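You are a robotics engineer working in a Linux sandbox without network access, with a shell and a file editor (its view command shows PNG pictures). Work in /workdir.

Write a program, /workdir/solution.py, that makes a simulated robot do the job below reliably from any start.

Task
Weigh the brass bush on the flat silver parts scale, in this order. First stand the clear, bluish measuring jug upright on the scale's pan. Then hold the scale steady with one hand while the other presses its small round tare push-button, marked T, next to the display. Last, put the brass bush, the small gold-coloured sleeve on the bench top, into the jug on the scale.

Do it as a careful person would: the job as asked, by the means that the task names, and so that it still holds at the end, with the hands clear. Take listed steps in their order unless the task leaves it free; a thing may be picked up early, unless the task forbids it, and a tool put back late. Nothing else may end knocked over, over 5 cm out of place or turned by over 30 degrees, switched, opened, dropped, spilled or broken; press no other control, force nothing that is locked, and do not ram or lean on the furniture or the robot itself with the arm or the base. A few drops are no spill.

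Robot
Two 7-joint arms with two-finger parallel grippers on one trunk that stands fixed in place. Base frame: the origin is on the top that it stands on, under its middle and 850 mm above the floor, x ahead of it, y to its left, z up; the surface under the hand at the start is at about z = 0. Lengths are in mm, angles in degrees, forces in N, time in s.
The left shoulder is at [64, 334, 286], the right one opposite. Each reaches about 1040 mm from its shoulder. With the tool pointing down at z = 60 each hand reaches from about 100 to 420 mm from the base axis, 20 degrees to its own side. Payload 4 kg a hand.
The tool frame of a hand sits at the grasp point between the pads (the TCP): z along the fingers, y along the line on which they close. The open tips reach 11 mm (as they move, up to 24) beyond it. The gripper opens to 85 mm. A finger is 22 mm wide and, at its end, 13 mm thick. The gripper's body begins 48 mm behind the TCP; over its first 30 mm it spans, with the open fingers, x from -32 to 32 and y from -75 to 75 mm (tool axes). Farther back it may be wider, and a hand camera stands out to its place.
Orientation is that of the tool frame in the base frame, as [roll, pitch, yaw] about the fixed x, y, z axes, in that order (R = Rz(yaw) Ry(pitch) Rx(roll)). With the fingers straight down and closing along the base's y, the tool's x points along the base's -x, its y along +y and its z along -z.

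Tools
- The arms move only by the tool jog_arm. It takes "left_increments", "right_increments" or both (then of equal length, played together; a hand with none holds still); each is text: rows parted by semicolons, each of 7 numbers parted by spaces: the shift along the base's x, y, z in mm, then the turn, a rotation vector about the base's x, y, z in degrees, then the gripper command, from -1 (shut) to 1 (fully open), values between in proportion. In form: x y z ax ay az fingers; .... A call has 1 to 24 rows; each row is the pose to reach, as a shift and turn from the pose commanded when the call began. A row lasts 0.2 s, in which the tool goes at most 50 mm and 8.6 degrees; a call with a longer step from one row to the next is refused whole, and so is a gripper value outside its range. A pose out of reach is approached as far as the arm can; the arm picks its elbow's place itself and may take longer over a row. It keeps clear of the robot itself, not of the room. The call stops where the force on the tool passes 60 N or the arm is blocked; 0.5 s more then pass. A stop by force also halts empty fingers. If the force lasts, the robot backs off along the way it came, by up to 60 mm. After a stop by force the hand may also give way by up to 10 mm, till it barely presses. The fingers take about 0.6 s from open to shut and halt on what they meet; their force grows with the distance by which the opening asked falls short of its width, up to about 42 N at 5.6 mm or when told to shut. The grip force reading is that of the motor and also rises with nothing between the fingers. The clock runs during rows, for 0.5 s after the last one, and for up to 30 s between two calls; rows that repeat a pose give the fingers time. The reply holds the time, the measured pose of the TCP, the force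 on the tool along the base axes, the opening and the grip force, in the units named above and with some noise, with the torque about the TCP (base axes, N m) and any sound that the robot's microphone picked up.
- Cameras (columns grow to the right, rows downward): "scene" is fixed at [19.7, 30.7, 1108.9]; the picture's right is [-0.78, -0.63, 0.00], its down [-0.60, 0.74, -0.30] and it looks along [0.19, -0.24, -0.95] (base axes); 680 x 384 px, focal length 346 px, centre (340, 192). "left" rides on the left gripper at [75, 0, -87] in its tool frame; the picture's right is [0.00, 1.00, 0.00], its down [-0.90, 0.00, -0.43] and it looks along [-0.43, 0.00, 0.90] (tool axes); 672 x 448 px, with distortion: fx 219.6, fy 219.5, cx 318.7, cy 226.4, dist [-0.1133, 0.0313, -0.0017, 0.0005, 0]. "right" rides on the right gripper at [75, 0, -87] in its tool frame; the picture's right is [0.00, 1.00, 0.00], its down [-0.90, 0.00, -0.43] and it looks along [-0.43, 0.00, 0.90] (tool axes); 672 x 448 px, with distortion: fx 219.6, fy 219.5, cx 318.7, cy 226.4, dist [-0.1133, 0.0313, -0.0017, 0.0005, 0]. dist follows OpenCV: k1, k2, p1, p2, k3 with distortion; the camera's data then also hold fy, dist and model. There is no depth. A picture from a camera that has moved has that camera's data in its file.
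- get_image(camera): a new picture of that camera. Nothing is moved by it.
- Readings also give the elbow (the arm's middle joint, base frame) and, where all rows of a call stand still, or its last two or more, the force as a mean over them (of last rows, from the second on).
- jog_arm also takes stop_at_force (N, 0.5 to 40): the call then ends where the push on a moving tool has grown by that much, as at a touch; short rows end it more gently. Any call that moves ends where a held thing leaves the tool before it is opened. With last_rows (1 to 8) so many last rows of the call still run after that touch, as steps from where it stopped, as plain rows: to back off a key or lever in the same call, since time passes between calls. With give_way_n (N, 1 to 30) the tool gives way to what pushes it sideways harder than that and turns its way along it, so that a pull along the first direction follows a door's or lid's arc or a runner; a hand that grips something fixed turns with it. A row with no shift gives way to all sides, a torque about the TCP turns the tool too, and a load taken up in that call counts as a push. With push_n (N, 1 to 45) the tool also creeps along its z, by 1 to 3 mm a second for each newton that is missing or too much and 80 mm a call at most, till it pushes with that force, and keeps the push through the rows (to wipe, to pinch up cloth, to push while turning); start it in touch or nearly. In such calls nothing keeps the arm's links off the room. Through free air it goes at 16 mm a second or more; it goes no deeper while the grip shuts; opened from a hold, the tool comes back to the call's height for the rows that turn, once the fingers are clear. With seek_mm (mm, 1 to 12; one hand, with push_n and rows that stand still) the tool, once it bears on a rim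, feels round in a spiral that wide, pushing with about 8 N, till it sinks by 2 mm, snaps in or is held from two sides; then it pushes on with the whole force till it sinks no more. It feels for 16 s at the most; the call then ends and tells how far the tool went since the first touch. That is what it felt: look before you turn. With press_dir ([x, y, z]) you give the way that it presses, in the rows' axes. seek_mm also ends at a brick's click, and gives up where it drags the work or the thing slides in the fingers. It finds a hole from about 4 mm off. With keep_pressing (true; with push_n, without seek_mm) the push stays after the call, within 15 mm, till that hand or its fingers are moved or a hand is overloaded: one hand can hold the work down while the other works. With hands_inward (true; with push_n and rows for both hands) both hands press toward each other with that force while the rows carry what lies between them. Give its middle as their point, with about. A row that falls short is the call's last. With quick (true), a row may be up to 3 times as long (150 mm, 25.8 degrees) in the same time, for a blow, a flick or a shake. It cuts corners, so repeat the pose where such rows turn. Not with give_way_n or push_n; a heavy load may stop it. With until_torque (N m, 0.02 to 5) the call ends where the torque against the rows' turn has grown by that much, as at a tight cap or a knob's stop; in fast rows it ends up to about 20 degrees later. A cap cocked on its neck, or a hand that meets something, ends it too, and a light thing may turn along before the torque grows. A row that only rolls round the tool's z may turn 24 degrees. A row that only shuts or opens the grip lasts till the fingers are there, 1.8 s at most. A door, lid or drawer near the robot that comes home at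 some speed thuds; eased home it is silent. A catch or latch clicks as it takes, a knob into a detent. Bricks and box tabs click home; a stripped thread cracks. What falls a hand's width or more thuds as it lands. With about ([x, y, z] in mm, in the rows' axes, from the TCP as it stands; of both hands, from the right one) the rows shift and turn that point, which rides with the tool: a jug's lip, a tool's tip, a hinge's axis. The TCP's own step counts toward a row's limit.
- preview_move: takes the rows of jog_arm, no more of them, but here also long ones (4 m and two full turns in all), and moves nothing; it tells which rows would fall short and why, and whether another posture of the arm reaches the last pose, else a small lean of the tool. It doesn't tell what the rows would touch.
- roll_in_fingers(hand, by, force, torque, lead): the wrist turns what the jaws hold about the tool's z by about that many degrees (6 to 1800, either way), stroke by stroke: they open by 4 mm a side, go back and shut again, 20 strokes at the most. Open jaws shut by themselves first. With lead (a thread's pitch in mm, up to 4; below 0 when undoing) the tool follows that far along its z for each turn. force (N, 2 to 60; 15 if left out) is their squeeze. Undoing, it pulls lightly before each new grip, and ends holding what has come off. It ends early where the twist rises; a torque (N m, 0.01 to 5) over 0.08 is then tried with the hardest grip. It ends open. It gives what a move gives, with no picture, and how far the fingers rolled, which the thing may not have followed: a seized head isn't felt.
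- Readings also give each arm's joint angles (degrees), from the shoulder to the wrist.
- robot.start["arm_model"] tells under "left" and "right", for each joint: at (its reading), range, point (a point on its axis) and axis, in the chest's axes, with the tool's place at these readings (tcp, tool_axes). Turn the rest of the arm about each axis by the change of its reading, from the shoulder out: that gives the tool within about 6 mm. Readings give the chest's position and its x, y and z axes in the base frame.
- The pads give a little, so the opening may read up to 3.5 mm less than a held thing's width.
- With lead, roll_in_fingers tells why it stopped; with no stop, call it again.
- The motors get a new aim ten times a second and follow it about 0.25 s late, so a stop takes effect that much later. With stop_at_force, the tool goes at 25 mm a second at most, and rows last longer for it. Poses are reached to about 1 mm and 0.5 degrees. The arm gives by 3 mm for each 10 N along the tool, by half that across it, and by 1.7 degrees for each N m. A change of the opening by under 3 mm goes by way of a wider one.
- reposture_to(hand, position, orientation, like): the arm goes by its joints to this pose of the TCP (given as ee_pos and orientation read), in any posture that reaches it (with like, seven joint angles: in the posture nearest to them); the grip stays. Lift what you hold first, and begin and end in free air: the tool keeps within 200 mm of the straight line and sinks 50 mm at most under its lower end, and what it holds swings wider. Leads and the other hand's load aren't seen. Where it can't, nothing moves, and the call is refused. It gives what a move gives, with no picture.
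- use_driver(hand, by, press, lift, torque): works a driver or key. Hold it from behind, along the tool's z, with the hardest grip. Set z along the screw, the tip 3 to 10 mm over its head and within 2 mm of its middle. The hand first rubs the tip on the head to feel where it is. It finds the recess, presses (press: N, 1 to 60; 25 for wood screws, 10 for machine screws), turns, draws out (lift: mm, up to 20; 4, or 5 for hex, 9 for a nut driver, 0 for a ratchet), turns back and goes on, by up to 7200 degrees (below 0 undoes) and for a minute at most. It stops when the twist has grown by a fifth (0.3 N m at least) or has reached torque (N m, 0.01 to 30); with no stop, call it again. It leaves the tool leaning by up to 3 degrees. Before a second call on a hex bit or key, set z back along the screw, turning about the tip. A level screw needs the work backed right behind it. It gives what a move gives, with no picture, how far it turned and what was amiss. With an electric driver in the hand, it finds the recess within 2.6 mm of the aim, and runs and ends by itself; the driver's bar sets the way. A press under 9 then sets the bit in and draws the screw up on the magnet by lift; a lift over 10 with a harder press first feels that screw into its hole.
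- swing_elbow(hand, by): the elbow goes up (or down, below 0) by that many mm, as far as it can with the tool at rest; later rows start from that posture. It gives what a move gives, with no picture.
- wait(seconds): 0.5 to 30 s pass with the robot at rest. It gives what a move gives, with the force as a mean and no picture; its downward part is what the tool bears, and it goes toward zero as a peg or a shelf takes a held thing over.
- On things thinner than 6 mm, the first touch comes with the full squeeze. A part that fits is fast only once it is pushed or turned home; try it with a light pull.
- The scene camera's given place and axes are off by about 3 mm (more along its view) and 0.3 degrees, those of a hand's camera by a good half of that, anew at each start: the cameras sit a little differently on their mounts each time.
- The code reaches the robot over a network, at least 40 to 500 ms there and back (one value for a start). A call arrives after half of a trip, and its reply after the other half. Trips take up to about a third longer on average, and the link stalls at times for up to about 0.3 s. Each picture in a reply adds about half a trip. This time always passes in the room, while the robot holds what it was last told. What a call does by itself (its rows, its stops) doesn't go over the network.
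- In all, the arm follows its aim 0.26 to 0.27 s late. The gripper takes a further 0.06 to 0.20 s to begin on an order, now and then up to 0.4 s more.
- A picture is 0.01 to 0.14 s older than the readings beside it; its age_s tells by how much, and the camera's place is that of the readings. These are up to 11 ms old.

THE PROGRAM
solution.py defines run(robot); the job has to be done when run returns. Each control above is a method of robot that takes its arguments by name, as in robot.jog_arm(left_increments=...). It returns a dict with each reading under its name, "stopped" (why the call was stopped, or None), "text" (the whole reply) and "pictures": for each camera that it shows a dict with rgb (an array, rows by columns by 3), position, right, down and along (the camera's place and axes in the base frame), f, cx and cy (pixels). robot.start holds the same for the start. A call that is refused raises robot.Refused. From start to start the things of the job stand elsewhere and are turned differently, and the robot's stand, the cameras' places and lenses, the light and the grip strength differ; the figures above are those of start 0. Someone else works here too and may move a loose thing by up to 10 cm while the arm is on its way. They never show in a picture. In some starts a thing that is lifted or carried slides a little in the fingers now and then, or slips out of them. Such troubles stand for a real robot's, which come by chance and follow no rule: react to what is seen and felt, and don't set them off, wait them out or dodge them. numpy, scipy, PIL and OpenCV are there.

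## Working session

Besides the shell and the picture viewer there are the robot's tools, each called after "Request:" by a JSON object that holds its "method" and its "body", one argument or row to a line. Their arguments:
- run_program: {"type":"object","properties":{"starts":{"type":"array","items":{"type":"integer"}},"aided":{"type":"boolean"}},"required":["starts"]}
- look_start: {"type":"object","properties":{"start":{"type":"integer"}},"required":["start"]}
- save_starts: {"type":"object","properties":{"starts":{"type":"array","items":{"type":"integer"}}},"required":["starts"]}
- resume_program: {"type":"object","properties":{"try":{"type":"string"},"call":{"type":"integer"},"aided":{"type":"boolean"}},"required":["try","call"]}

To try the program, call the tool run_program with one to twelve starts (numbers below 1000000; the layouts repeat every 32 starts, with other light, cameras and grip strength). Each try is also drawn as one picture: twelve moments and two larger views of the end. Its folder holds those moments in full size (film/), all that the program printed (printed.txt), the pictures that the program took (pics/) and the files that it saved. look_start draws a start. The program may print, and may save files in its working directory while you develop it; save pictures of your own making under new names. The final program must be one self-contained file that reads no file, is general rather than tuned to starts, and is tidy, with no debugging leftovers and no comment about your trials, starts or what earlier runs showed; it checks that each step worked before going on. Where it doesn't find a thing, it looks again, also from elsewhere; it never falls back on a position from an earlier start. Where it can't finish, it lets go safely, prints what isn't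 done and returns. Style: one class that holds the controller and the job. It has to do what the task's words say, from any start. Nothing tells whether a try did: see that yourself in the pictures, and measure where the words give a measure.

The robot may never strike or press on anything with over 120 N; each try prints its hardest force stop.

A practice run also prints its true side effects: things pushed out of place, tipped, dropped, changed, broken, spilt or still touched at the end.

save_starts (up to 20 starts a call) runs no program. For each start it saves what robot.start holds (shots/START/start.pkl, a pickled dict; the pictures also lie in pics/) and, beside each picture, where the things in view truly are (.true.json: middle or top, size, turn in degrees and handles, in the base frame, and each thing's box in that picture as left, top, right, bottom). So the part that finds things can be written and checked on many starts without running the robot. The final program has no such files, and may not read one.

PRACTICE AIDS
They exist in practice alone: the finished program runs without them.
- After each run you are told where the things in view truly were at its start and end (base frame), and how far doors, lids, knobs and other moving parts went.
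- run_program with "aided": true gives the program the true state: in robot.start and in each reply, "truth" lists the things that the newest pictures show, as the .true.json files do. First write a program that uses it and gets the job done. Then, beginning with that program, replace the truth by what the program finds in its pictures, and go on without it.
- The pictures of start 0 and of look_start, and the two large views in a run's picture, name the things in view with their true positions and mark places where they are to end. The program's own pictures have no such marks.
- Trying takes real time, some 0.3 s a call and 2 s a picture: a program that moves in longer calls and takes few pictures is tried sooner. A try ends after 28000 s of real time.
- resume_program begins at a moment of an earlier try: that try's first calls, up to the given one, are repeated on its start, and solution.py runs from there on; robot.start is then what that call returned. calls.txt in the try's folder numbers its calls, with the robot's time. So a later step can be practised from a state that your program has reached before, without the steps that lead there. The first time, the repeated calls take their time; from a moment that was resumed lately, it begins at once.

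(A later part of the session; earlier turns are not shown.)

```bash
cd /workdir; cat src/a_head.py src/e_job.py
```

```text
"""Weigh the brass bush: jug onto the scale, tare while holding the scale, bush into the jug.

Lengths are in mm, angles in degrees and forces in N, all in the robot's base frame.
"""
import itertools

import cv2
import numpy as np
from scipy import ndimage, optimize
from scipy.spatial.transform import Rotation

HANDS = ("left", "right")
CAMERAS = ("scene", *HANDS)
UP = np.array([0.0, 0.0, 1.0])


# ---------------------------------------------------------------- the controller and the job
class BushWeigher:
    """Looks, plans and moves both arms; whatever goes wrong in a step raises RuntimeError."""

    STEPS = ("standing the jug on the scale", "taring the scale", "putting the bush into the jug")
    ROUNDS, TRIES = 24, 5
    HOLD_FORCE = 10.0
    PINCH_OPENING, BUSH_OPENING = 48.0, 62.0
    JUG_HOVER, JUG_CARRY, BUSH_HOVER, TOUCH_HOVER = 74.0, 52.0, 60.0, 32.0
    BUSH_GRIP_HEIGHT, BUSH_DEPTH, DROP_HOVER, LOOKOUT_HEIGHT = 31.0, 62.0, 120.0, 420.0

    def __init__(self, robot):
        self.robot = robot
        self.state = robot.start
        self.opening = {hand: FULL_OPENING for hand in HANDS}
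        self.load = {hand: None for hand in HANDS}
        self.free_height = {hand: 0.0 for hand in HANDS}
        self.failed_postures = {hand: [] for hand in HANDS}
        self.random = np.random.default_rng(0)
        self.places, self.lost = {}, set(LOCATORS)
        self.empty = (apart(CELLS[..., None, :], ROBOT_FEET) < 110).any(-1)
        self.filled = np.zeros_like(self.empty)
        self.clutter_distance = None
        self.tared = False
        self.steps_done = 0

    # ------------------------------------------------------------ readings
    @staticmethod
    def other(hand):
        return HANDS[hand == "left"]

    def joints(self, hand):
        return np.array(self.state[f"{hand}_joint angles"], float)

    def pose(self, hand):
        axes = Rotation.from_euler("xyz", self.state[f"{hand}_orientation"], degrees=True)
        return pose_from(self.state[f"{hand}_ee_pos"], axes.as_matrix())

    def width(self, hand):
        return self.state[f"{hand}_gripper_width"]

    def tool(self, hand):
        """Balls that cover the gripper and what it holds, in the tool frame."""
        balls = hand_balls(self.width(hand))
        return balls if self.load[hand] is None else np.vstack([balls, self.load[hand]["balls"]])

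    def arm(self, hand):
        return arm_balls(hand, self.joints(hand), self.tool(hand))

    def mishap(self, hand, message, joints=None):
        """An error to raise; later plans will shun the posture in which it came about."""
        self.failed_postures[hand].append(self.joints(hand) if joints is None else joints)
        return RuntimeError(message)

    # ------------------------------------------------------------ looking
    def look(self, camera):
        picture = self.robot.get_image(camera=camera)["pictures"][camera]
        balls = [TRUNK_BALLS]
        for hand in HANDS:
            tool = np.vstack([hand_balls(self.width(hand)), KNUCKLE_BALLS])
            balls += [mirrored(hand, COLUMN_BALLS), arm_balls(hand, self.joints(hand), tool)]
        return make_view(picture, np.vstack(balls))

    def spot(self, names, cameras):
        """Update the places of things from new pictures; tells whether all of them showed."""
        views, all_seen = [self.look(camera) for camera in cameras], True
        for name in names:
            found = ((view, LOCATORS[name](view, self.places)) for view in views)
            found = [(np.linalg.norm(view["position"] - place[:3]), place)
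                     for view, place in found if place is not None]
            if not found:
                all_seen = False
                continue
            distance, place = min(found, key=lambda sighting: sighting[0])
            if distance < 450 or not alike(place, self.places.get(name), 25):
                self.places[name] = place
            self.lost.discard(name)
        self.note_clutter(views)
        return all_seen

    def note_clutter(self, views):
        """Keep track of the space that things other than those of the job may fill."""
        for empty, filled in map(carve, views):
            self.empty |= empty
            self.filled |= filled
        for name in self.places.keys() - self.lost:
            self.empty[apart(CELLS, self.places[name]) < FOOTPRINTS[name]] = True
        clutter = np.logical_and.accumulate(~self.empty, -1) & self.filled
        self.clutter_distance = CELL * (ndimage.distance_transform_edt(~clutter) - 0.5)

    def confirm(self, name, hand):
        """See a thing again, from close by if this hand's camera shows it."""
        if not (self.spot([name], [hand]) or self.spot([name], ["scene", self.other(hand)])):
            self.lost.add(name)
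            raise self.mishap(hand, f"the {name} is not in sight")

    def check_unmoved(self, name, before, distance, degrees=180.0):
        if not alike(self.places[name], before, distance, degrees):
            raise RuntimeError(f"the {name} is not where it was seen before")

    def lookouts(self, points):
        """Bring a hand's camera high over each point in turn, and yield that hand."""
        yaws, leans = combinations(range(0, 360, 45), (0, 20))
        for point in points:
            poses = make_pose([*point[:2], self.LOOKOUT_HEIGHT], yaws, 0.0, leans)
            poses[:, :3] -= pose_axes(poses) @ HAND_CAMERA
            options = []
            for hand in HANDS:
                cost, joints = self.rate_poses(hand, poses, 0.0, self.tool(hand),
                                               self.parked_partner(hand), start=self.joints(hand))
                options += [(cost[k], hand, joints[k, 0]) for k in ranked(cost)[:1]]
            if options:
                _, hand, joints = min(options, key=lambda option: option[0])
                self.travel({hand: joints})
                yield hand

    def search(self, name):
        """If a thing is lost, look for it from above: where it was last, then all over the bench."""
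        if name in self.lost:
            last = [self.places[name]] if name in self.places else []
            if not any(self.spot([name], [hand, "scene"])
                       for hand in self.lookouts([*last, *SEARCH_POINTS])):
                raise RuntimeError(f"the {name} cannot be found")

    # ------------------------------------------------------------ moving
    def jog(self, hand, rows, **options):
        """Play rows of shift and turn; returns why the call stopped, if it did."""
        command = 2 * self.opening[hand] / FULL_OPENING - 1
        text = ";".join(" ".join(f"{value:.3f}" for value in (*row, command)) for row in rows)
        self.state = self.robot.jog_arm(**{f"{hand}_increments": text}, **options)
        self.check_load(hand)
        return self.state["stopped"]

    def shift(self, hand, target, speed=120.0, **options):
        """Move the tool in a straight line; returns why it stopped, if it did."""
        here = self.pose(hand)
        spin = Rotation.from_matrix(pose_axes(target) @ pose_axes(here).T).as_rotvec(degrees=True)
        move = np.concatenate([target[:3] - here[:3], spin])
        count = max(np.linalg.norm(move[:3]) / (0.2 * speed), np.linalg.norm(spin) / 5)
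        count = min(int(count) + 1, 24)
        stopped = self.jog(hand, np.linspace(0, move, count + 1)[1:], **options)
        if not stopped and np.linalg.norm(self.pose(hand)[:3] - target[:3]) > 6:
            raise self.mishap(hand, f"the {hand} hand fell short of its aim")
        return stopped

    def rise(self, hand, height, speed=70.0):
        self.shift(hand, raised(self.pose(hand), height), speed)

    def retreat(self, hand):
        """Go straight back up to where the hand is known to be free."""
        for _ in range(2):  # The first move after a slip is cut short.
            height = self.free_height[hand] - self.pose(hand)[2]
            if height > 3:
                self.jog(hand, np.linspace(0, [0, 0, height, 0, 0, 0], int(height / 15) + 2)[1:])
        self.free_height[hand] = 0.0

    def set_opening(self, hand, opening):
        if opening != self.opening[hand]:
            self.opening[hand] = opening
            self.jog(hand, np.zeros((1, 6)))

    def wait(self, seconds):
        self.state = self.robot.wait(seconds=seconds)

    def follow(self, hand, corners):
        """Go through these postures, in steps short enough to stay on the planned path."""
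        for corner in corners:
            start = self.joints(hand)
            count = int(np.abs(corner - start)[:6].max() / 55) + 1
            for joints in np.linspace(start, corner, count + 1)[1:]:
                position, axes = tool_frame(hand, joints)
                orientation = Rotation.from_matrix(axes).as_euler("xyz", degrees=True)
                try:
                    self.state = self.robot.reposture_to(
                        hand=hand, position=position.tolist(), orientation=orientation.tolist(),
                        like=joints.tolist())
                except self.robot.Refused as refusal:
                    raise self.mishap(hand, f"a move was refused: {refusal}", joints) from refusal
                self.free_height[hand] = position[2]
                self.check_load(hand)
                if self.state["stopped"]:
                    raise self.mishap(hand, f"the {hand} arm was stopped: {self.state['stopped']}")

    def parked(self, hand):
        """A posture with the hand raised on its own side, out of the other arm's way."""
        joints = self.joints(hand)
        if np.abs(joints - PARKED)[:6].max() < 8:
            return joints
        return np.append(PARKED[:6], np.clip(joints[6], -150, 150))

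    def travel(self, goals):
        """Take the arms to these postures, in an order in which neither blocks the other.

        An arm that has no goal is parked.
        """
        a, b = sorted(((hand, goals.get(hand, self.parked(hand))) for hand in HANDS),
                      key=lambda move: move[0] in goals)
        a_aside, b_aside = ((hand, self.parked(hand)) for hand, _ in (a, b))
        for moves in ([a, b], [b, a], [b_aside, a, b], [a_aside, b, a],
                      [a_aside, b_aside, a, b], [b_aside, a_aside, b, a]):
            routes = self.routes(moves)
            if routes is not None:
                for hand, corners in routes:
                    self.follow(hand, corners)
                return
        for hand, goal in goals.items():
            self.failed_postures[hand].append(goal)
        raise RuntimeError("the arms have no free way")

    # ------------------------------------------------------------ planning
    def clearance(self, hand, balls, partner, touching=None):
        """Least gap from an arm's balls to the robot, the bench and the known things.

        touching is the name of a thing that the fingers may meet, and how far the rest of the
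        hand may go down into it.
        """
        fixed = [TRUNK_BALLS, mirrored(self.other(hand), COLUMN_BALLS)]
        gap = gaps(balls, np.vstack(fixed + ([] if partner is None else [partner]))).min(-1)
        lower, upper = balls[..., UPPER_ARM_BALLS + 3:, :], balls[..., :UPPER_ARM_BALLS, :]
        gap = np.minimum(gap, gaps(lower, mirrored(hand, COLUMN_BALLS)).min(-1))
        gap = np.minimum(gap, gaps(lower, upper).min(-1))
        body = balls[..., :BODY_BALLS, :]
        gap = np.minimum(gap, (body[..., 2] - body[..., 3]).min(-1) - SCALE_TOP)
        for name in POSTS.keys() & self.places.keys():
            posts = np.c_[on_thing(self.places[name], POSTS[name][:, :3]), POSTS[name][:, 3:]]
            if touching and name == touching[0]:
                near = 2 * post_gaps(body, posts - [0, 0, touching[1], 0, 0])
            else:
                near = post_gaps(balls, posts)
            gap = np.minimum(gap, near.min(-1))
        return gap

    def clutter_cost(self, balls):
        """How near the balls come to space that other things on the bench may fill."""
        cells = np.moveaxis((balls[..., :3] - CELLS[0, 0, 0]) / CELL, -1, 0)
        gap = ndimage.map_coordinates(self.clutter_distance, cells, order=1, mode="nearest")
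        gap += np.maximum(balls[..., 2] - CLUTTER_TOP, 0) - balls[..., 3]
        return 12 * np.sqrt((shortfall(np.maximum(gap, -15), 30) ** 2).sum(-1))

    def posture_cost(self, hand, joints, tool, partner, touching=None):
        """How cramped postures are; infinite for those that cannot be used."""
        cost = np.full(joints.shape[:-1], np.inf)
        usable = joint_room(joints) > 2.5
        parts = [np.zeros(0)]
        for start in range(0, usable.sum(), 1000):
            chunk = joints[usable][start:start + 1000]
            balls = arm_balls(hand, chunk, tool)
            gap = self.clearance(hand, balls, partner, touching)
            part = (40 * shortfall(joint_room(chunk), 18) + 10 * shortfall(abs(chunk[:, 5]), 20)
                    + 50 * shortfall(gap, 40) + self.clutter_cost(balls))
            for failed in self.failed_postures[hand]:
                part += 80 * shortfall(np.abs(chunk - failed).max(-1), 40)
            parts.append(np.where(gap > 3, part, np.inf))
        cost[usable] = np.concatenate(parts)
        return cost

    def rate_poses(self, hand, poses, hover, tool, partner, touching=None, start=None):
        """Cost of coming down onto each pose from above, and the postures above and on it."""
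        joints = solve_arm(hand, raised(poses, hover)[:, None], ARM_STYLES)
        natural = (joint_room(joints) > 2.5) & (np.abs(joints[..., [2, 4]]).max(-1) < 115)
        index, style = np.nonzero(natural)
        above = joints[index, style]
        pairs = np.stack([above, nudge_arm(hand, poses[index], above)], 1)
        cost = self.posture_cost(hand, pairs, tool, partner, touching).max(-1)
        cost += 0.1 * np.abs(ARM_STYLES[style, 0]) + 0.05 * np.abs(above[:, [2, 4]]).sum(-1)
        if start is not None:
            cost += 0.04 * np.abs(above - start).max(-1)
        best_cost, best = np.full(len(poses), np.inf), np.zeros((len(poses), 2, 7))
        for k in np.argsort(-cost):
            best_cost[index[k]], best[index[k]] = cost[k], pairs[k]
        return best_cost, best

    def parked_partner(self, hand):
        return arm_balls(self.other(hand), PARKED, hand_balls(FULL_OPENING))

    def lowest(self, hand, joints):
        """Height of the lowest point of the forearm, the hand and its load."""
        balls = arm_balls(hand, joints, self.tool(hand))[..., UPPER_ARM_BALLS - 2:, :]
        return (balls[..., 2] - balls[..., 3]).min(-1)

    def gap(self, hand, joints):
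        return self.clearance(hand, arm_balls(hand, joints, self.tool(hand)),
                              self.arm(self.other(hand)))

    def is_free(self, hand, corners, margin):
        """Whether a path keeps a margin, and its height, wherever its two ends do."""
        path = joint_path(corners)
        room, height = joint_room(path), self.lowest(hand, path)
< truncated lines 305-460 >
...e shows it."""
        load, pose = self.load[hand], self.pose(hand)
        name, turned = load["name"], pose[3] - load["from"][3]
        position = pose[:3] + turn(2, turned) @ (load["place"][:3] - load["from"][:3])
        place = standing(np.append(position, load["place"][3] + turned), self.places["scale"])
        self.places[name], self.load[hand] = place, None
        self.lost.add(name)
        self.free_height[hand] = max(self.free_height[hand], place[2] + POSTS[name][0, 2] + 60)

    def check_load(self, hand):
        load = self.load[hand]
        if load is not None and self.width(hand) < 0.4 * load["width"]:
            self.forget_load(hand)
            raise RuntimeError(f"the {load['name']} slipped out of the {hand} hand")

    def let_go(self, hand):
        self.forget_load(hand)
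        self.set_opening(hand, self.width(hand) + 30)
        self.retreat(hand)

    def put_back(self, hand):
        """Set the load down where it was taken from; failing that, next time, where it is."""
        load = self.load[hand]
        if not load.get("going back"):
            load["going back"] = True
            self.carry(hand, load["from"][None], 45.0, 0.0)
        floor = self.pose(hand)
        floor[2] = load["from"][2] - load["place"][2] - 8
        self.shift(hand, floor, speed=20, stop_at_force=3)
        self.let_go(hand)

    def recover(self):
        """Set down whatever is held and lift both hands off the work."""
        for hand in HANDS:
            if self.load[hand] is not None:
                self.put_back(hand)
            self.retreat(hand)

    # ------------------------------------------------------------ step 1: the jug
    def jug_targets(self):
        """Places for the jug on the pan, and a cost for a handle that points at the display."""
        scale, turns = self.places["scale"], np.arange(-180.0, 180.0, 30.0)
        places = np.c_[np.tile(on_thing(scale, PAN), (len(turns), 1)), scale[3] + 90 + turns]
        return places, 20 * (turns / 180) ** 2

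    def plan_pinch(self):
        """The hand for the jug, its posture above it, and the pinch as a function of its place."""
        grasps = combinations((-120, -90, -60, 60, 90, 120), (1, -1), (0, -14, 14, -28, 28))
        targets, target_cost = self.jug_targets()
        tool, options = hand_balls(self.PINCH_OPENING), []
        for hand in HANDS:
            partner = self.parked_partner(hand)
            cost, joints = self.rate_poses(hand, pinch_pose(self.places["jug"], grasps),
                                           self.JUG_HOVER, tool, partner, ("jug", 0), self.joints(hand))
            cost += 0.3 * np.abs(grasps[2])
            options += [(cost[k], hand, joints[k, 0], grasps[:, k])
                        for k in np.nonzero(np.isfinite(cost))[0]]
        best = np.inf, None
        for cost, hand, above, grasp in sorted(options, key=lambda option: option[0]):
            if cost > best[0]:
                break
            onward, _ = self.rate_poses(hand, pinch_pose(targets, grasp), self.JUG_CARRY - SCALE_TOP,
                                        tool, self.parked_partner(hand), ("jug", 0), above)
            if cost + (onward + target_cost).min() < best[0]:
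                best = cost + (onward + target_cost).min(), (hand, above, grasp)
        if best[1] is None:
            raise RuntimeError("no hand can take the jug to the scale")
        hand, above, grasp = best[1]
        return hand, above, lambda place: pinch_pose(place, grasp)

    def stand_jug_on_scale(self):
        hand, _, grasp_pose = plan = self.plan_pinch()
        self.pick_up("jug", plan, self.PINCH_OPENING, self.JUG_HOVER, (1.8, 12.0))
        self.rise(hand, self.JUG_CARRY - self.load[hand]["place"][2])
        hover = self.JUG_CARRY - SCALE_TOP
        for _ in range(self.TRIES):
            targets, cost = self.jug_targets()
            choice = self.carry(hand, grasp_pose(targets), hover, cost)
            self.confirm("scale", hand)
            target = np.append(on_thing(self.places["scale"], PAN), targets[choice, 3])
            if apart(target, targets[choice]) > 20:
                continue
            self.shift(hand, raised(grasp_pose(target), hover))
            touched = self.shift(hand, raised(grasp_pose(target), -8), speed=12, stop_at_force=3)
            self.spot(["scale"], [hand])
            if touched and apart(target, on_thing(self.places["scale"], PAN)) < 14:
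                self.let_go(hand)
                return
            self.retreat(hand)
        raise RuntimeError("the jug cannot be set on the pan")

    # ------------------------------------------------------------ step 2: the tare
    def touches(self, hand, spots):
        """Ways to put the shut fingers on one of these spots of the scale, cheapest first.

        Each is its cost, the arm's balls there, the posture above, and the spot, yaw and lean.
        """
        scale, tool = self.places["scale"], hand_balls(0.0)
        index, turns, leans = combinations(range(len(spots)), range(0, 360, 18),
                                           (-34, -24, -15, 24, 34, 44, 55, 66))
        spots = spots[index.astype(int)]
        rear = spots[:, 1] > 0
        spots[:, 1] += rear * TIP_HALF_EDGE * np.abs(heading(turns)[:, 0])
        poses = touch_pose(on_thing(scale, spots), scale[3] + turns, leans)
        cost, joints = self.rate_poses(hand, poses, self.TOUCH_HOVER, tool, None,
                                       start=self.joints(hand))
        outward = -np.sign(leans) * heading(turns)[:, 1]
        cost += 0.2 * np.abs(leans) + np.where(rear, np.where(outward > 0.8, 45 - 30 * outward, np.inf), 0)
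        return [(cost[k], arm_balls(hand, joints[k, 1], tool), joints[k, 0],
                 (spots[k], poses[k, 3], leans[k])) for k in ranked(cost)]

    def plan_tare(self):
        """The holding hand, then the posture above and the touch for it and for the other hand."""
        best = np.inf, None
        for holder in HANDS:
            holds = self.touches(holder, HOLD_SPOTS)
            if not holds:
                continue
            hold_cost, hold_balls = (np.array([hold[k] for hold in holds]) for k in (0, 1))
            for press_cost, press_balls, *press in self.touches(self.other(holder), BUTTON[None]):
                gap = gaps(hold_balls, press_balls).min(-1)
                cost = np.where(gap > 10, press_cost + hold_cost + 60 * shortfall(gap, 55), np.inf)
                if cost.min() < best[0]:
                    best = cost.min(), (holder, holds[cost.argmin()][2:], press)
        if best[1] is None:
            raise RuntimeError("the two hands cannot reach the scale together")
        return best[1]

    def aim_at_scale(self, hand, touch, planned):
        """The pose for a touch, after a close look at the scale."""
        spot, yaw, lean = touch
        self.confirm("scale", hand)
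        self.check_unmoved("scale", planned, 18, 8)
        return touch_pose(on_thing(self.places["scale"], spot), yaw, lean)

    def hold_scale(self, hand, pose):
        if (self.shift(hand, raised(pose, 12), stop_at_force=4)
                or not self.shift(hand, raised(pose, -8), speed=8, stop_at_force=3)):
            raise self.mishap(hand, "the holding hand did not come down on the scale")
        self.jog(hand, np.zeros((8, 6)), push_n=self.HOLD_FORCE, press_dir=[0, 0, -1],
                 keep_pressing=True)
        self.check_hold(hand, pose)

    def check_hold(self, hand, pose):
        if (self.state[f"{hand}_contact_force"][2] < 0.4 * self.HOLD_FORCE
                or abs(self.pose(hand)[2] - pose[2]) > 8):
            raise self.mishap(hand, "the scale is not held")

    def press_button(self, hand, pose):
        """Press till the button clicks, trying close beside the aim if it does not."""
        for aside in [np.zeros(3), *(6 * heading(pose[3] + np.array([0, 180, 90, 270])))]:
            aim = pose + np.append(aside, np.zeros(3))
            if self.shift(hand, raised(aim, 7), speed=60, stop_at_force=4):
                break
            self.shift(hand, raised(aim, -8), speed=5, stop_at_force=6)
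            clicked = "click" in str(self.state.get("heard"))
            self.rise(hand, 10, speed=10)
            if clicked:
                return
        raise self.mishap(hand, "the tare button did not click")

    def display_is_zero(self):
        """Read the display, from above if need be; where it is illegible, the click must do."""
        scale = self.places["scale"]
        points = on_thing(scale, DISPLAY + [[0, -20, 0], [0, -110, 0]])
        for camera in itertools.chain(HANDS, self.lookouts(points)):
            zero = read_display(self.look(camera), scale)
            if zero is not None:
                return zero
        return True

    def tare(self):
        planned = self.places["scale"]
        holder, (over_hold, hold), (over_button, press) = self.plan_tare()
        presser = self.other(holder)
        for hand in HANDS:
            self.set_opening(hand, 0.0)
        self.travel({holder: over_hold, presser: over_button})
        pose = self.aim_at_scale(holder, hold, planned)
        self.hold_scale(holder, pose)
        self.press_button(presser, self.aim_at_scale(presser, press, self.places["scale"]))
        self.wait(2.0)  # The scale takes its zero a moment after the button is let go.
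        self.check_hold(holder, pose)
        self.rise(holder, 6, speed=6)
        self.recover()
        self.tared = self.display_is_zero()
        if not self.tared:
            raise self.mishap(holder, "the display does not read zero", over_hold)

    # ------------------------------------------------------------ step 3: the bush
    def bush_pose(self, place, yaw, lean):
        return make_pose(place[:3] + self.BUSH_GRIP_HEIGHT * UP, yaw, 0.0, lean)

    def drop_poses(self):
        """Tool poses deep in the jug, and their cost: toward the spout the fingers have most room."""
        jug = self.places["jug"]
        turns, leans = combinations(range(0, 360, 15), (0, -10, 10, -20, 20))
        roomy = np.abs(np.sin(np.radians(turns))) > 0.95
        mouth = jug[:3] + JUG_HEIGHT * UP - 3 * np.outer(roomy, heading(jug[3]))
        poses = make_pose(mouth, jug[3] + turns, 0.0, leans)
        depth = self.BUSH_DEPTH - np.abs(leans) - 14 * ~roomy
        poses[:, :2] += KNUCKLE_SETBACK * pose_axes(poses)[:, :2, 2]
        cost = 0.8 * np.abs(leans) + 12 * np.minimum(np.abs(np.cos(np.radians(turns))), 0.5) + 8 * ~roomy
        return raised(poses, -depth), cost

    def plan_bush_grip(self):
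        """The hand for the bush, its posture above it, and the grip as a function of its place."""
        yaws, leans = combinations(range(0, 360, 15), range(-48, 49, 12))
        drops, drop_cost = self.drop_poses()
        tool, best = hand_balls(self.BUSH_OPENING), (np.inf, None)
        for hand in HANDS:
            partner = self.parked_partner(hand)
            cost, joints = self.rate_poses(hand, self.bush_pose(self.places["bush"], yaws, leans),
                                           self.BUSH_HOVER, tool, partner, ("bush", 0), self.joints(hand))
            onward, _ = self.rate_poses(hand, drops, self.DROP_HOVER, hand_balls(2 * BUSH_SLEEVE),
                                        partner, ("jug", self.BUSH_DEPTH))
            cost += 0.2 * np.abs(leans) + (leans / 9) ** 2 + (onward + drop_cost).min()
            if cost.min() < best[0]:
                k = cost.argmin()
                best = cost[k], (hand, joints[k, 0], yaws[k], leans[k])
        if best[1] is None:
            raise RuntimeError("no hand can take the bush to the jug")
        hand, above, yaw, lean = best[1]
        return hand, above, lambda place: self.bush_pose(place, yaw, lean)

    def release_in_jug(self, hand):
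        """Open the fingers no more than needed, for the jug is narrow, and draw them out."""
        width = self.width(hand)
        self.forget_load(hand)
        for extra in (4, 8, 14):
            self.set_opening(hand, width + extra)
            self.set_opening(hand, 10.0)
            if self.width(hand) < 16:
                break
        self.retreat(hand)

    def put_bush_in_jug(self):
        hand, *_ = plan = self.plan_bush_grip()
        self.pick_up("bush", plan, self.BUSH_OPENING, self.BUSH_HOVER, (22.0, 46.0))
        self.rise(hand, 45.0)
        for _ in range(self.TRIES):
            poses, cost = self.drop_poses()
            choice = self.carry(hand, poses, self.DROP_HOVER, cost, ("jug", self.BUSH_DEPTH))
            self.confirm("jug", hand)
            pose = self.drop_poses()[0][choice]
            if not alike(pose, poses[choice], 20, 20):
                continue
            self.shift(hand, raised(pose, self.DROP_HOVER - 8))
            if self.shift(hand, pose, speed=25, stop_at_force=3):
                self.rise(hand, 5)
            if self.pose(hand)[2] < self.places["jug"][2] + JUG_HEIGHT:
                self.release_in_jug(hand)
                return
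            self.retreat(hand)
        raise RuntimeError("the bush does not go into the jug")

    # ------------------------------------------------------------ the whole job
    def do_next_step(self):
        """See which steps have worked so far, and do the first one that has not."""
        self.spot(LOCATORS, CAMERAS)
        self.search("scale")
        self.search("jug")
        self.steps_done = 0
        if apart(self.places["jug"], on_thing(self.places["scale"], PAN)) > 21:
            self.tared = self.tared and self.bush_is_in_jug()
            return self.stand_jug_on_scale()
        self.steps_done = 1
        if not self.tared:
            return self.tare()
        self.steps_done = 2
        self.search("bush")
        if not self.bush_is_in_jug():
            return self.put_bush_in_jug()
        self.steps_done = 3

    def bush_is_in_jug(self):
        return alike(self.places["jug"], self.places.get("bush"), JUG_FOOT)

    def clear_hands(self):
        self.travel({})

    def attempt(self, action):
        """Free the hands and act; returns what went wrong, if anything."""
        try:
            self.recover()
            action()
        except (RuntimeError, self.robot.Refused) as trouble:
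            print(f"Setback: {trouble}.")
            return str(trouble)
        return None

    def run(self):
        troubles = []
        for _ in range(self.ROUNDS):
            trouble = self.attempt(self.do_next_step)
            troubles.append(trouble)
            if self.steps_done == len(self.STEPS) or trouble and troubles.count(trouble) == self.TRIES:
                break
        undone = list(self.STEPS[self.steps_done:])
        if all(self.attempt(self.clear_hands) for _ in range(self.TRIES)):
            undone.append("clearing the hands")
        print("Not done: " + ", ".join(undone) + "." if undone else "Done.")


def run(robot):
    BushWeigher(robot).run()
```

```bash
cd /workdir; sed -n 280,450p src/e_job.py
```

```text
        balls = arm_balls(hand, joints, self.tool(hand))[..., UPPER_ARM_BALLS - 2:, :]
        return (balls[..., 2] - balls[..., 3]).min(-1)

    def gap(self, hand, joints):
        return self.clearance(hand, arm_balls(hand, joints, self.tool(hand)),
                              self.arm(self.other(hand)))

    def is_free(self, hand, corners, margin):
        """Whether a path keeps a margin, and its height, wherever its two ends do."""
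        path = joint_path(corners)
        room, height = joint_room(path), self.lowest(hand, path)
        if (room.min() < min(2, room[[0, -1]].min())
                or height.min() < min(CLUTTER_TOP, height[[0, -1]].min() - 6)):
            return False
        gap = self.gap(hand, path)
        return gap.min() > min(margin, gap[[0, -1]].min() - 3)

    def way_up(self, hand, joints):
        """Postures from this one steeply up to above all clutter."""
        reach, angle, righting = combinations((0, 25, 55), range(0, 360, 45), (0, 12))
        corners = [joints]
        while self.lowest(hand, corners[-1]) < CLUTTER_TOP:
            pose = pose_from(*tool_frame(hand, corners[-1]))
            poses = np.tile(raised(pose, min(55, CLUTTER_TOP + 15 - self.lowest(hand, corners[-1]))),
                            (len(reach), 1))
            poses[:, :3] += reach[:, None] * heading(angle)
            poses[:, 5] -= np.clip(pose[5], -righting, righting)
            options = nudge_arm(hand, poses, np.tile(corners[-1], (len(poses), 1)))
            cost = 0.1 * (reach + righting) + self.posture_cost(
                hand, options, self.tool(hand), self.arm(self.other(hand)))
            free = (options[k] for k in ranked(cost)
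                    if self.is_free(hand, [corners[-1], options[k]], 12))
            corners.append(next(free, None))
            if corners[-1] is None or len(corners) > 12:
                raise RuntimeError(f"the {hand} arm has no way up")
        return self.straightened(hand, corners)

    def straightened(self, hand, corners):
        """Leave out the corners that hardly change a path."""
        def clutter(some):
            return self.clutter_cost(arm_balls(hand, joint_path(some), self.tool(hand))).max()

        kept, index = [corners[0]], 0
        while index < len(corners) - 1:
            for end in range(len(corners) - 1, index, -1):
                short = [corners[index], corners[end]]
                if end == index + 1 or (self.is_free(hand, short, 20)
                                        and clutter(short) < clutter(corners[index:end + 1]) + 2):
                    break
            kept.append(corners[end])
            index = end
        return kept

    def way_across(self, hand, first, last):
        """Postures to pass between two high ones, so as to miss the robot itself."""
        spread = np.array([35, 25, 30, 25, 20, 25, 10.0]) * self.random.uniform(0.2, 1.5, (800, 1))
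        vias = (first + last) / 2 + spread * self.random.normal(size=spread.shape)
        vias = vias[(joint_room(vias) > 8) & (self.lowest(hand, vias) > CLUTTER_TOP)]
        vias = vias[self.gap(hand, vias) > 35]
        length = np.linalg.norm(vias - first, axis=-1) + np.linalg.norm(vias - last, axis=-1)
        for detour in itertools.chain([[]], vias[np.argsort(length), None], zip(vias, vias[1:])):
            if self.is_free(hand, [first, *detour, last], 25):
                return list(detour)
        raise RuntimeError(f"the {hand} arm has no way across")

    def route(self, hand, goal):
        """Postures that lead to goal: up, across above all clutter, and down."""
        start = self.joints(hand)
        if np.abs(goal - start).max() < 1.5:
            return []
        if gaps(arm_balls(hand, goal, self.tool(hand)), self.arm(self.other(hand))).min() < 6:
            raise RuntimeError(f"the other arm is in the {hand} one's place")
        track = tool_frame(hand, joint_path([start, goal]))[0]
        if (apart(track, track[-1]).max() < 110 and np.abs(goal - start).max() < 60
                and self.is_free(hand, [start, goal], 20)):
            return [goal]
        up, down = self.way_up(hand, start), self.way_up(hand, goal)[::-1]
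        return up[1:] + self.way_across(hand, up[-1], down[0]) + down

    def routes(self, moves):
        """Routes for moves in a row, each planned for where the others leave the arms, or None."""
        readings, routes = self.state, []
        try:
            for hand, goal in moves:
                routes.append((hand, self.route(hand, goal)))
                self.state = {**self.state, f"{hand}_joint angles": goal}
        except RuntimeError:
            return None
        finally:
            self.state = readings
        return routes

    def low_route(self, hand, goal):
        """Cost and postures of the best way to carry a load to goal, low over the bench."""
        start = self.joints(hand)
        ends = pose_from(*tool_frame(hand, np.array([start, goal])))
        yaws = np.unwrap(pose_from(*tool_frame(hand, joint_path([start, goal])))[:, 3], period=360)
        ends[:, 3] = yaws[[0, -1]]
        length = max(apart(*ends), 1.0)
        count = int(max(length / 150, np.abs(goal - start)[:6].max() / 35)) + 1
        climbs = [(0.0, 1.0)]
        if ends[1, 2] > ends[0, 2] + 40:
            climbs = [(max(1 - 220 / length, 0), max(1 - 150 / length, 0.01)),
                      (0.0, np.clip(1 - 150 / length, 0.01, 0.15))]
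        best = np.inf, None
        for early, climb in enumerate(climbs):
            share = np.linspace(0, 1, max(count, 2) + 1)
            share = np.union1d(share[np.abs(share[:, None] - climb).min(-1) > 0.1], [0, *climb, 1])
            guide = start + np.outer(share, goal - start)
            bow = np.outer(np.sin(np.pi * share), heading(bearing(ends[1] - ends[0]) + 90))
            for bulge in (0, -50, 50, -110, 110, -180, 180, -260, 260):
                poses = ends[0] + np.outer(share, ends[1] - ends[0])
                poses[:, :3] += bulge * bow
                poses[:, 2] = np.interp(share, climb, ends[:, 2])
                corners = nudge_arm(hand, poses, guide)
                if np.isnan(corners).any() or np.abs(np.diff(corners[:, :6], axis=0)).max() > 54:
                    continue
                cost = self.posture_cost(hand, joint_path(corners), self.tool(hand),
                                         self.arm(self.other(hand)))
                cost = (cost.max() + cost.mean()) / 2 + 0.05 * abs(bulge) + 6 * early
                if cost < best[0]:
                    best = cost, corners[1:]
        return best

    def carry(self, hand, poses, hover, extra_cost, touching=None):
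        """Carry the load to above the best of these poses; returns that pose's index."""
        tool = self.tool(hand)
        cost, joints = self.rate_poses(hand, poses, hover, tool, self.arm(self.other(hand)),
                                       touching, self.joints(hand))
        cost += extra_cost
        routes = {k: self.low_route(hand, joints[k, 0]) for k in ranked(cost)[:4]}
        if not routes:
            raise RuntimeError(f"the {hand} hand cannot get there with its load")
        best = min(routes, key=lambda k: cost[k] + routes[k][0])
        if np.isfinite(routes[best][0]):
            self.follow(hand, routes[best][1])
        else:
            self.travel({hand: joints[best, 0]})
        return best

    # ------------------------------------------------------------ picking up and letting go
    def pick_up(self, name, plan, opening, hover, widths):
        """Come down on a thing while watching it, and grip it."""
        hand, above, grasp_pose = plan
        planned = self.places[name]
        self.set_opening(hand, opening)
        self.travel({hand: above})
        for height in (hover - 22, 0.0):
            self.confirm(name, hand)
            self.check_unmoved(name, planned, 20, 20 if name == "jug" else 180)
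            place = np.append(self.places[name][:3], planned[3])
            if self.shift(hand, raised(grasp_pose(place), height), speed=25, stop_at_force=5):
                raise self.mishap(hand, f"the fingers met something on the way down to the {name}")
        self.spot([name], [hand])
        self.check_unmoved(name, place, 12)
        self.set_opening(hand, 0.0)
        if not widths[0] < self.width(hand) < widths[1]:
            self.set_opening(hand, opening)
            raise self.mishap(hand, f"the fingers missed the {name}")
        here = self.pose(hand)
        balls = placed(HELD_BALLS[name], place[:3] - here[:3], turn(2, place[3]))
        self.load[hand] = {"name": name, "width": self.width(hand), "from": here, "place": place,
                           "balls": placed(balls, np.zeros(3), pose_axes(here).T)}
        del self.places[name]

    def forget_load(self, hand):
        """From now on expect the load to stand under the hand, till a picture shows it."""
        load, pose = self.load[hand], self.pose(hand)
        name, turned = load["name"], pose[3] - load["from"][3]
        position = pose[:3] + turn(2, turned) @ (load["place"][:3] - load["from"][:3])
        place = standing(np.append(position, load["place"][3] + turned), self.places["scale"])
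```

```bash
cd /workdir; ls runs/017_start144 runs/017_start144/pics | head -80; cat runs/017_start144/calls.txt | sed -n 40,62p | cut -c1-300
```

```text
runs/017_start144:
calls.txt
clutter.npz
film
film.png
log.txt
pics
printed.txt
shots.pkl
solution.py

runs/017_start144/pics:
000_left.json
000_left.png
000_right.json
000_right.png
000_scene.json
000_scene.png
001_scene.json
001_scene.png
002_left.json
002_left.png
003_right.json
003_right.png
012_right.json
012_right.png
014_right.json
014_right.png
017_right.json
017_right.png
026_right.json
026_right.png
030_right.json
030_right.png
033_scene.json
033_scene.png
034_left.json
034_left.png
035_right.json
035_right.png
039_scene.json
039_scene.png
040_left.json
040_left.png
041_right.json
041_right.png
057_right.json
057_right.png
062_left.json
062_left.png
063_scene.json
063_scene.png
064_right.json
064_right.png
074_left.json
074_left.png
075_right.json
075_right.png
089_right.json
089_right.png
090_scene.json
090_scene.png
091_left.json
091_left.png
092_right.json
092_right.png
100_right.json
100_right.png
103_right.json
103_right.png
105_right.json
105_right.png
112_right.json
112_right.png
119_scene.json
119_scene.png
120_left.json
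120_left.png
121_right.json
121_right.png
40 108.8 s reposture_to
41 111.4 s reposture_to
42 119.0 s reposture_to
43 121.5 s reposture_to
44 121.8 s get_image
45 124.4 s jog_arm
46 127.3 s jog_arm
47 129.8 s jog_arm
48 130.2 s get_image
49 131.7 s get_image
50 132.3 s get_image
51 136.6 s jog_arm
52 140.3 s jog_arm
53 142.4 s jog_arm
54 145.2 s wait
55 147.1 s jog_arm
56 148.4 s jog_arm
57 149.9 s jog_arm
58 150.3 s get_image
59 150.9 s get_image
60 162.3 s reposture_to
61 165.0 s reposture_to
62 167.7 s reposture_to
```

View /workdir/runs/017_start144/film.png

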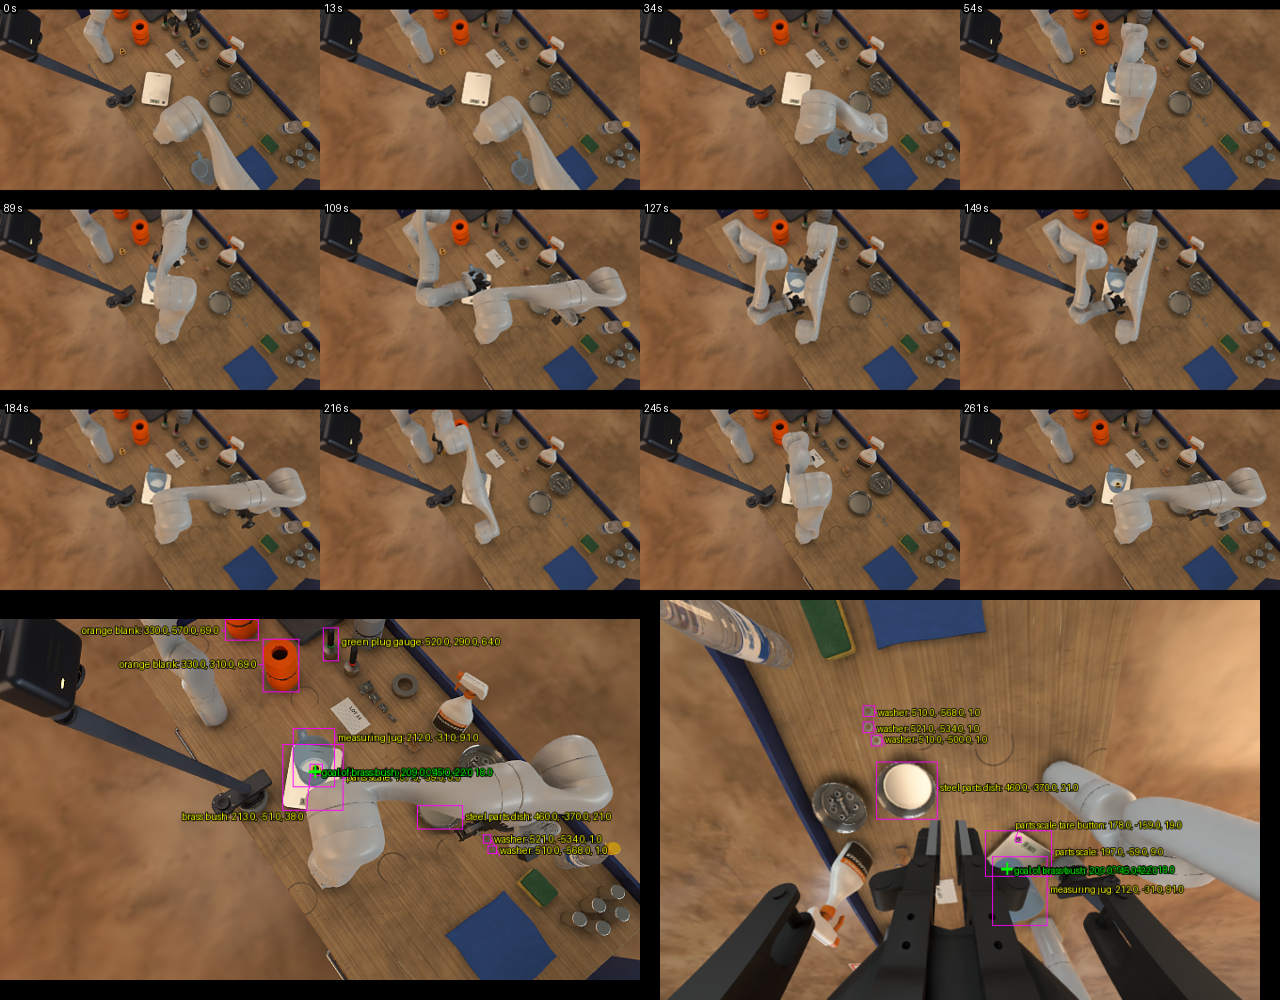

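```bash
cd /workdir; ls runs/017_start144/film; cat runs/017_start144/printed.txt; cat dev/data.py; cat dev/logwrap.py dev/logrun.py; cat dev/t6.py
```

```text
00_0s.png
01_13s.png
02_34s.png
03_54s.png
04_89s.png
05_109s.png
06_127s.png
07_149s.png
08_184s.png
09_216s.png
10_245s.png
11_261s.png
Setback: the arms have no free way.
rear hold
lookout right display0
Done.
import sys; sys.path.insert(0,'/workdir/dev')
from lib import *
import job as J
from job import *
def robot_balls(state):
    b=[TRUNK_BALLS]
    for h in HANDS: b+= [mirrored(h,COLUMN_BALLS),arm_balls(h,np.array(state[h+'_joint angles'],float),np.vstack([hand_balls(state[h+'_gripper_width']),KNUCKLE_BALLS]))]
    return np.vstack(b)
def view(x): return make_view(x['pic'],robot_balls(x['state']))
def all_shots(starts=range(40),runs=('007','012','013')):
    for s in starts: yield from start_shots(s)
    for r in runs:
        for d in sorted(glob.glob(f'/workdir/runs/{r}_*')): yield from run_shots(d)
def show(x,v=None):
    im=x['pic']['rgb'].copy()
    if v is not None: im[::2,::2][v['layers'][::2,::2,3]<5000]=(255,0,255)
    return im
_c={}
def shot(r):
    a=r['src']
    if a not in _c:
        if len(_c)>3: _c.clear()
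        _c[a]=start_shots(a) if isinstance(a,int) else run_shots(a)
    return [x for x in _c[a] if x['id']==r['id']][0]


LOG=open('log.txt','w')
def log(*a): print(*a,file=LOG,flush=True)
_print=print
def print(*a,**k):
    _print(*a,**k)
    if 'file' not in k: _print('##',*a,file=LOG,flush=True)


class LogRobot:
    """Dev only: logs every call, keeps the truth."""
    def __init__(s,robot):
        s.r=robot; s.start=robot.start; s.Refused=robot.Refused; s.T={}; s.n=0; s.shots=[]; s.upd(robot.start,'start'); s.state=robot.start
    def upd(s,r,tag):
        t=r.get('truth'); s.seen=set()
        if t:
            for x in (t['things'] if isinstance(t,dict) else t):
                n=x['name']; s.seen.add(n)
                if n in('measuring jug','parts scale','brass bush') and n in s.T and (np.abs(np.subtract(x['centre'],s.T[n]['centre'])).max()>2 or x['tilt']!=s.T[n]['tilt']): log('      truth',n,x['centre'],x['yaw'],x['tilt'])
                if n in('measuring jug','parts scale','brass bush') and n in s.T and np.abs(np.subtract(x['centre'],s.T[n]['centre']))[:2].max()>12 and x['centre'][2]==s.T[n]['centre'][2] and x['foot_top_z'][0]<20: print(s.n,'MOVED',n,s.T[n]['centre'],x['centre'],x['yaw']-s.T[n]['yaw'])
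                s.T[n]=x
    def __getattr__(s,name):
        f=getattr(s.r,name)
        def call(**kw):
            import time
            s.n+=1; t0=time.process_time()
            try: r=f(**kw)
            except s.Refused as e:
                log(s.n,name,'REFUSED',str(e)[:300],kw); raise
            h=kw.get('hand') or ('left' if 'left_increments' in kw else 'right' if 'right_increments' in kw else None)
            extra={k:v for k,v in r.items() if not k.startswith(('left_','right_','chest','stopped')) and k not in('text','t','truth','pictures','taken') and 'allow a turn' not in k}
            I=lambda v:'['+' '.join('%d'%round(a) for a in v)+']'
            if name=='get_image': log(s.n,'pic',kw['camera'])
            elif h:
                dq=' dq=%d'%np.abs(np.subtract(kw['like'],r[h+'_joint angles'])).max() if 'like' in kw else ''
                log(s.n,'t%.0f'%r['t'],name[:3],h[0],I(r[h+'_ee_pos']),'q',I(r[h+'_joint angles'])+dq,'F',I(r[h+'_contact_force']),'w',r[h+'_gripper_width'],('STOP '+r['stopped'][:90] if 'as much as was asked' not in r['stopped'] else 'touch') if r['stopped'] else '',extra or '')
            else: log(s.n,name,extra or '')
            if name!='get_image' and name!='preview_move': s.state=r
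            s.upd(r,name)
            if r.get('heard') and 'click' not in r['heard']: print(s.n,'heard',r['heard'])
            if name=='get_image':
                s.shots.append(dict(n=s.n,camera=kw['camera'],pic=r['pictures'][kw['camera']],state={k:v for k,v in s.state.items() if k.startswith(('left_','right_'))},truth={k:s.T[k] for k in ('measuring jug','jug','parts scale','brass bush') if k in s.T},seen=sorted(s.seen),tag=getattr(s,'tag',None) if 'tag' in s.__dict__ else None))
            return r
        return call
    def save(s):
        import pickle
        for x in s.shots:
            if 'rgb' in x['pic']: x['pic']=dict(x['pic']); x['pic']['png']=cv2.imencode('.png',x['pic'].pop('rgb'))[1]
        pickle.dump(s.shots,open('shots.pkl','wb'))


class Logged(BushWeigher):
    def spot(s,names,cameras):
        s.robot.tag='+'.join(names); r=super().spot(names,cameras)
        log('   spot',list(names),list(cameras),r,{n:s.places[n].round().astype(int).tolist() for n in names if n in s.places},'lost',sorted(s.lost)); return r
    def display_is_zero(s):
        s.robot.tag='display0'; return super().display_is_zero()
    def lookouts(s,points):
        for h in super().lookouts(points): print('lookout',h,s.robot.tag); yield h
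    def hold_scale(s,hand,pose):
        y=within_thing(s.places['scale'],pose[:3])[1]
        if y>0: print('rear hold')
        super().hold_scale(hand,pose)

_rd=read_display
def read_display(view,scale):
    r=_rd(view,scale); log('   display',r); return r

def run(robot):
    r=LogRobot(robot); w=Logged(r)
    try:
        w.run(); r.tag='end'
        r.get_image(camera='scene')
    finally:
        r.save(); np.savez_compressed('clutter.npz',empty=w.empty,filled=w.filled)
from data import *
ims=[]
for x in run_shots(sys.argv[1]):
    v=view(x); P=x['P']['scale']
    P=refined(lambda p,b: fit_scale(v,p,b)+fit_controls(v,p,b)/2,P,0.6) if x['camera']!='scene' else P
    a=np.mgrid[30:-30:-0.5,-50:50:0.5]
    X=on_thing(P,DISPLAY+np.dstack([a[1],a[0],0*a[0]]))
    uv=project(v,X).astype(np.float32); rgb=cv2.remap(x['pic']['rgb'],uv,None,cv2.INTER_CUBIC)
    ims.append(label(rgb,x['tag']))
sheet(ims,6,'dev/a.png')
```

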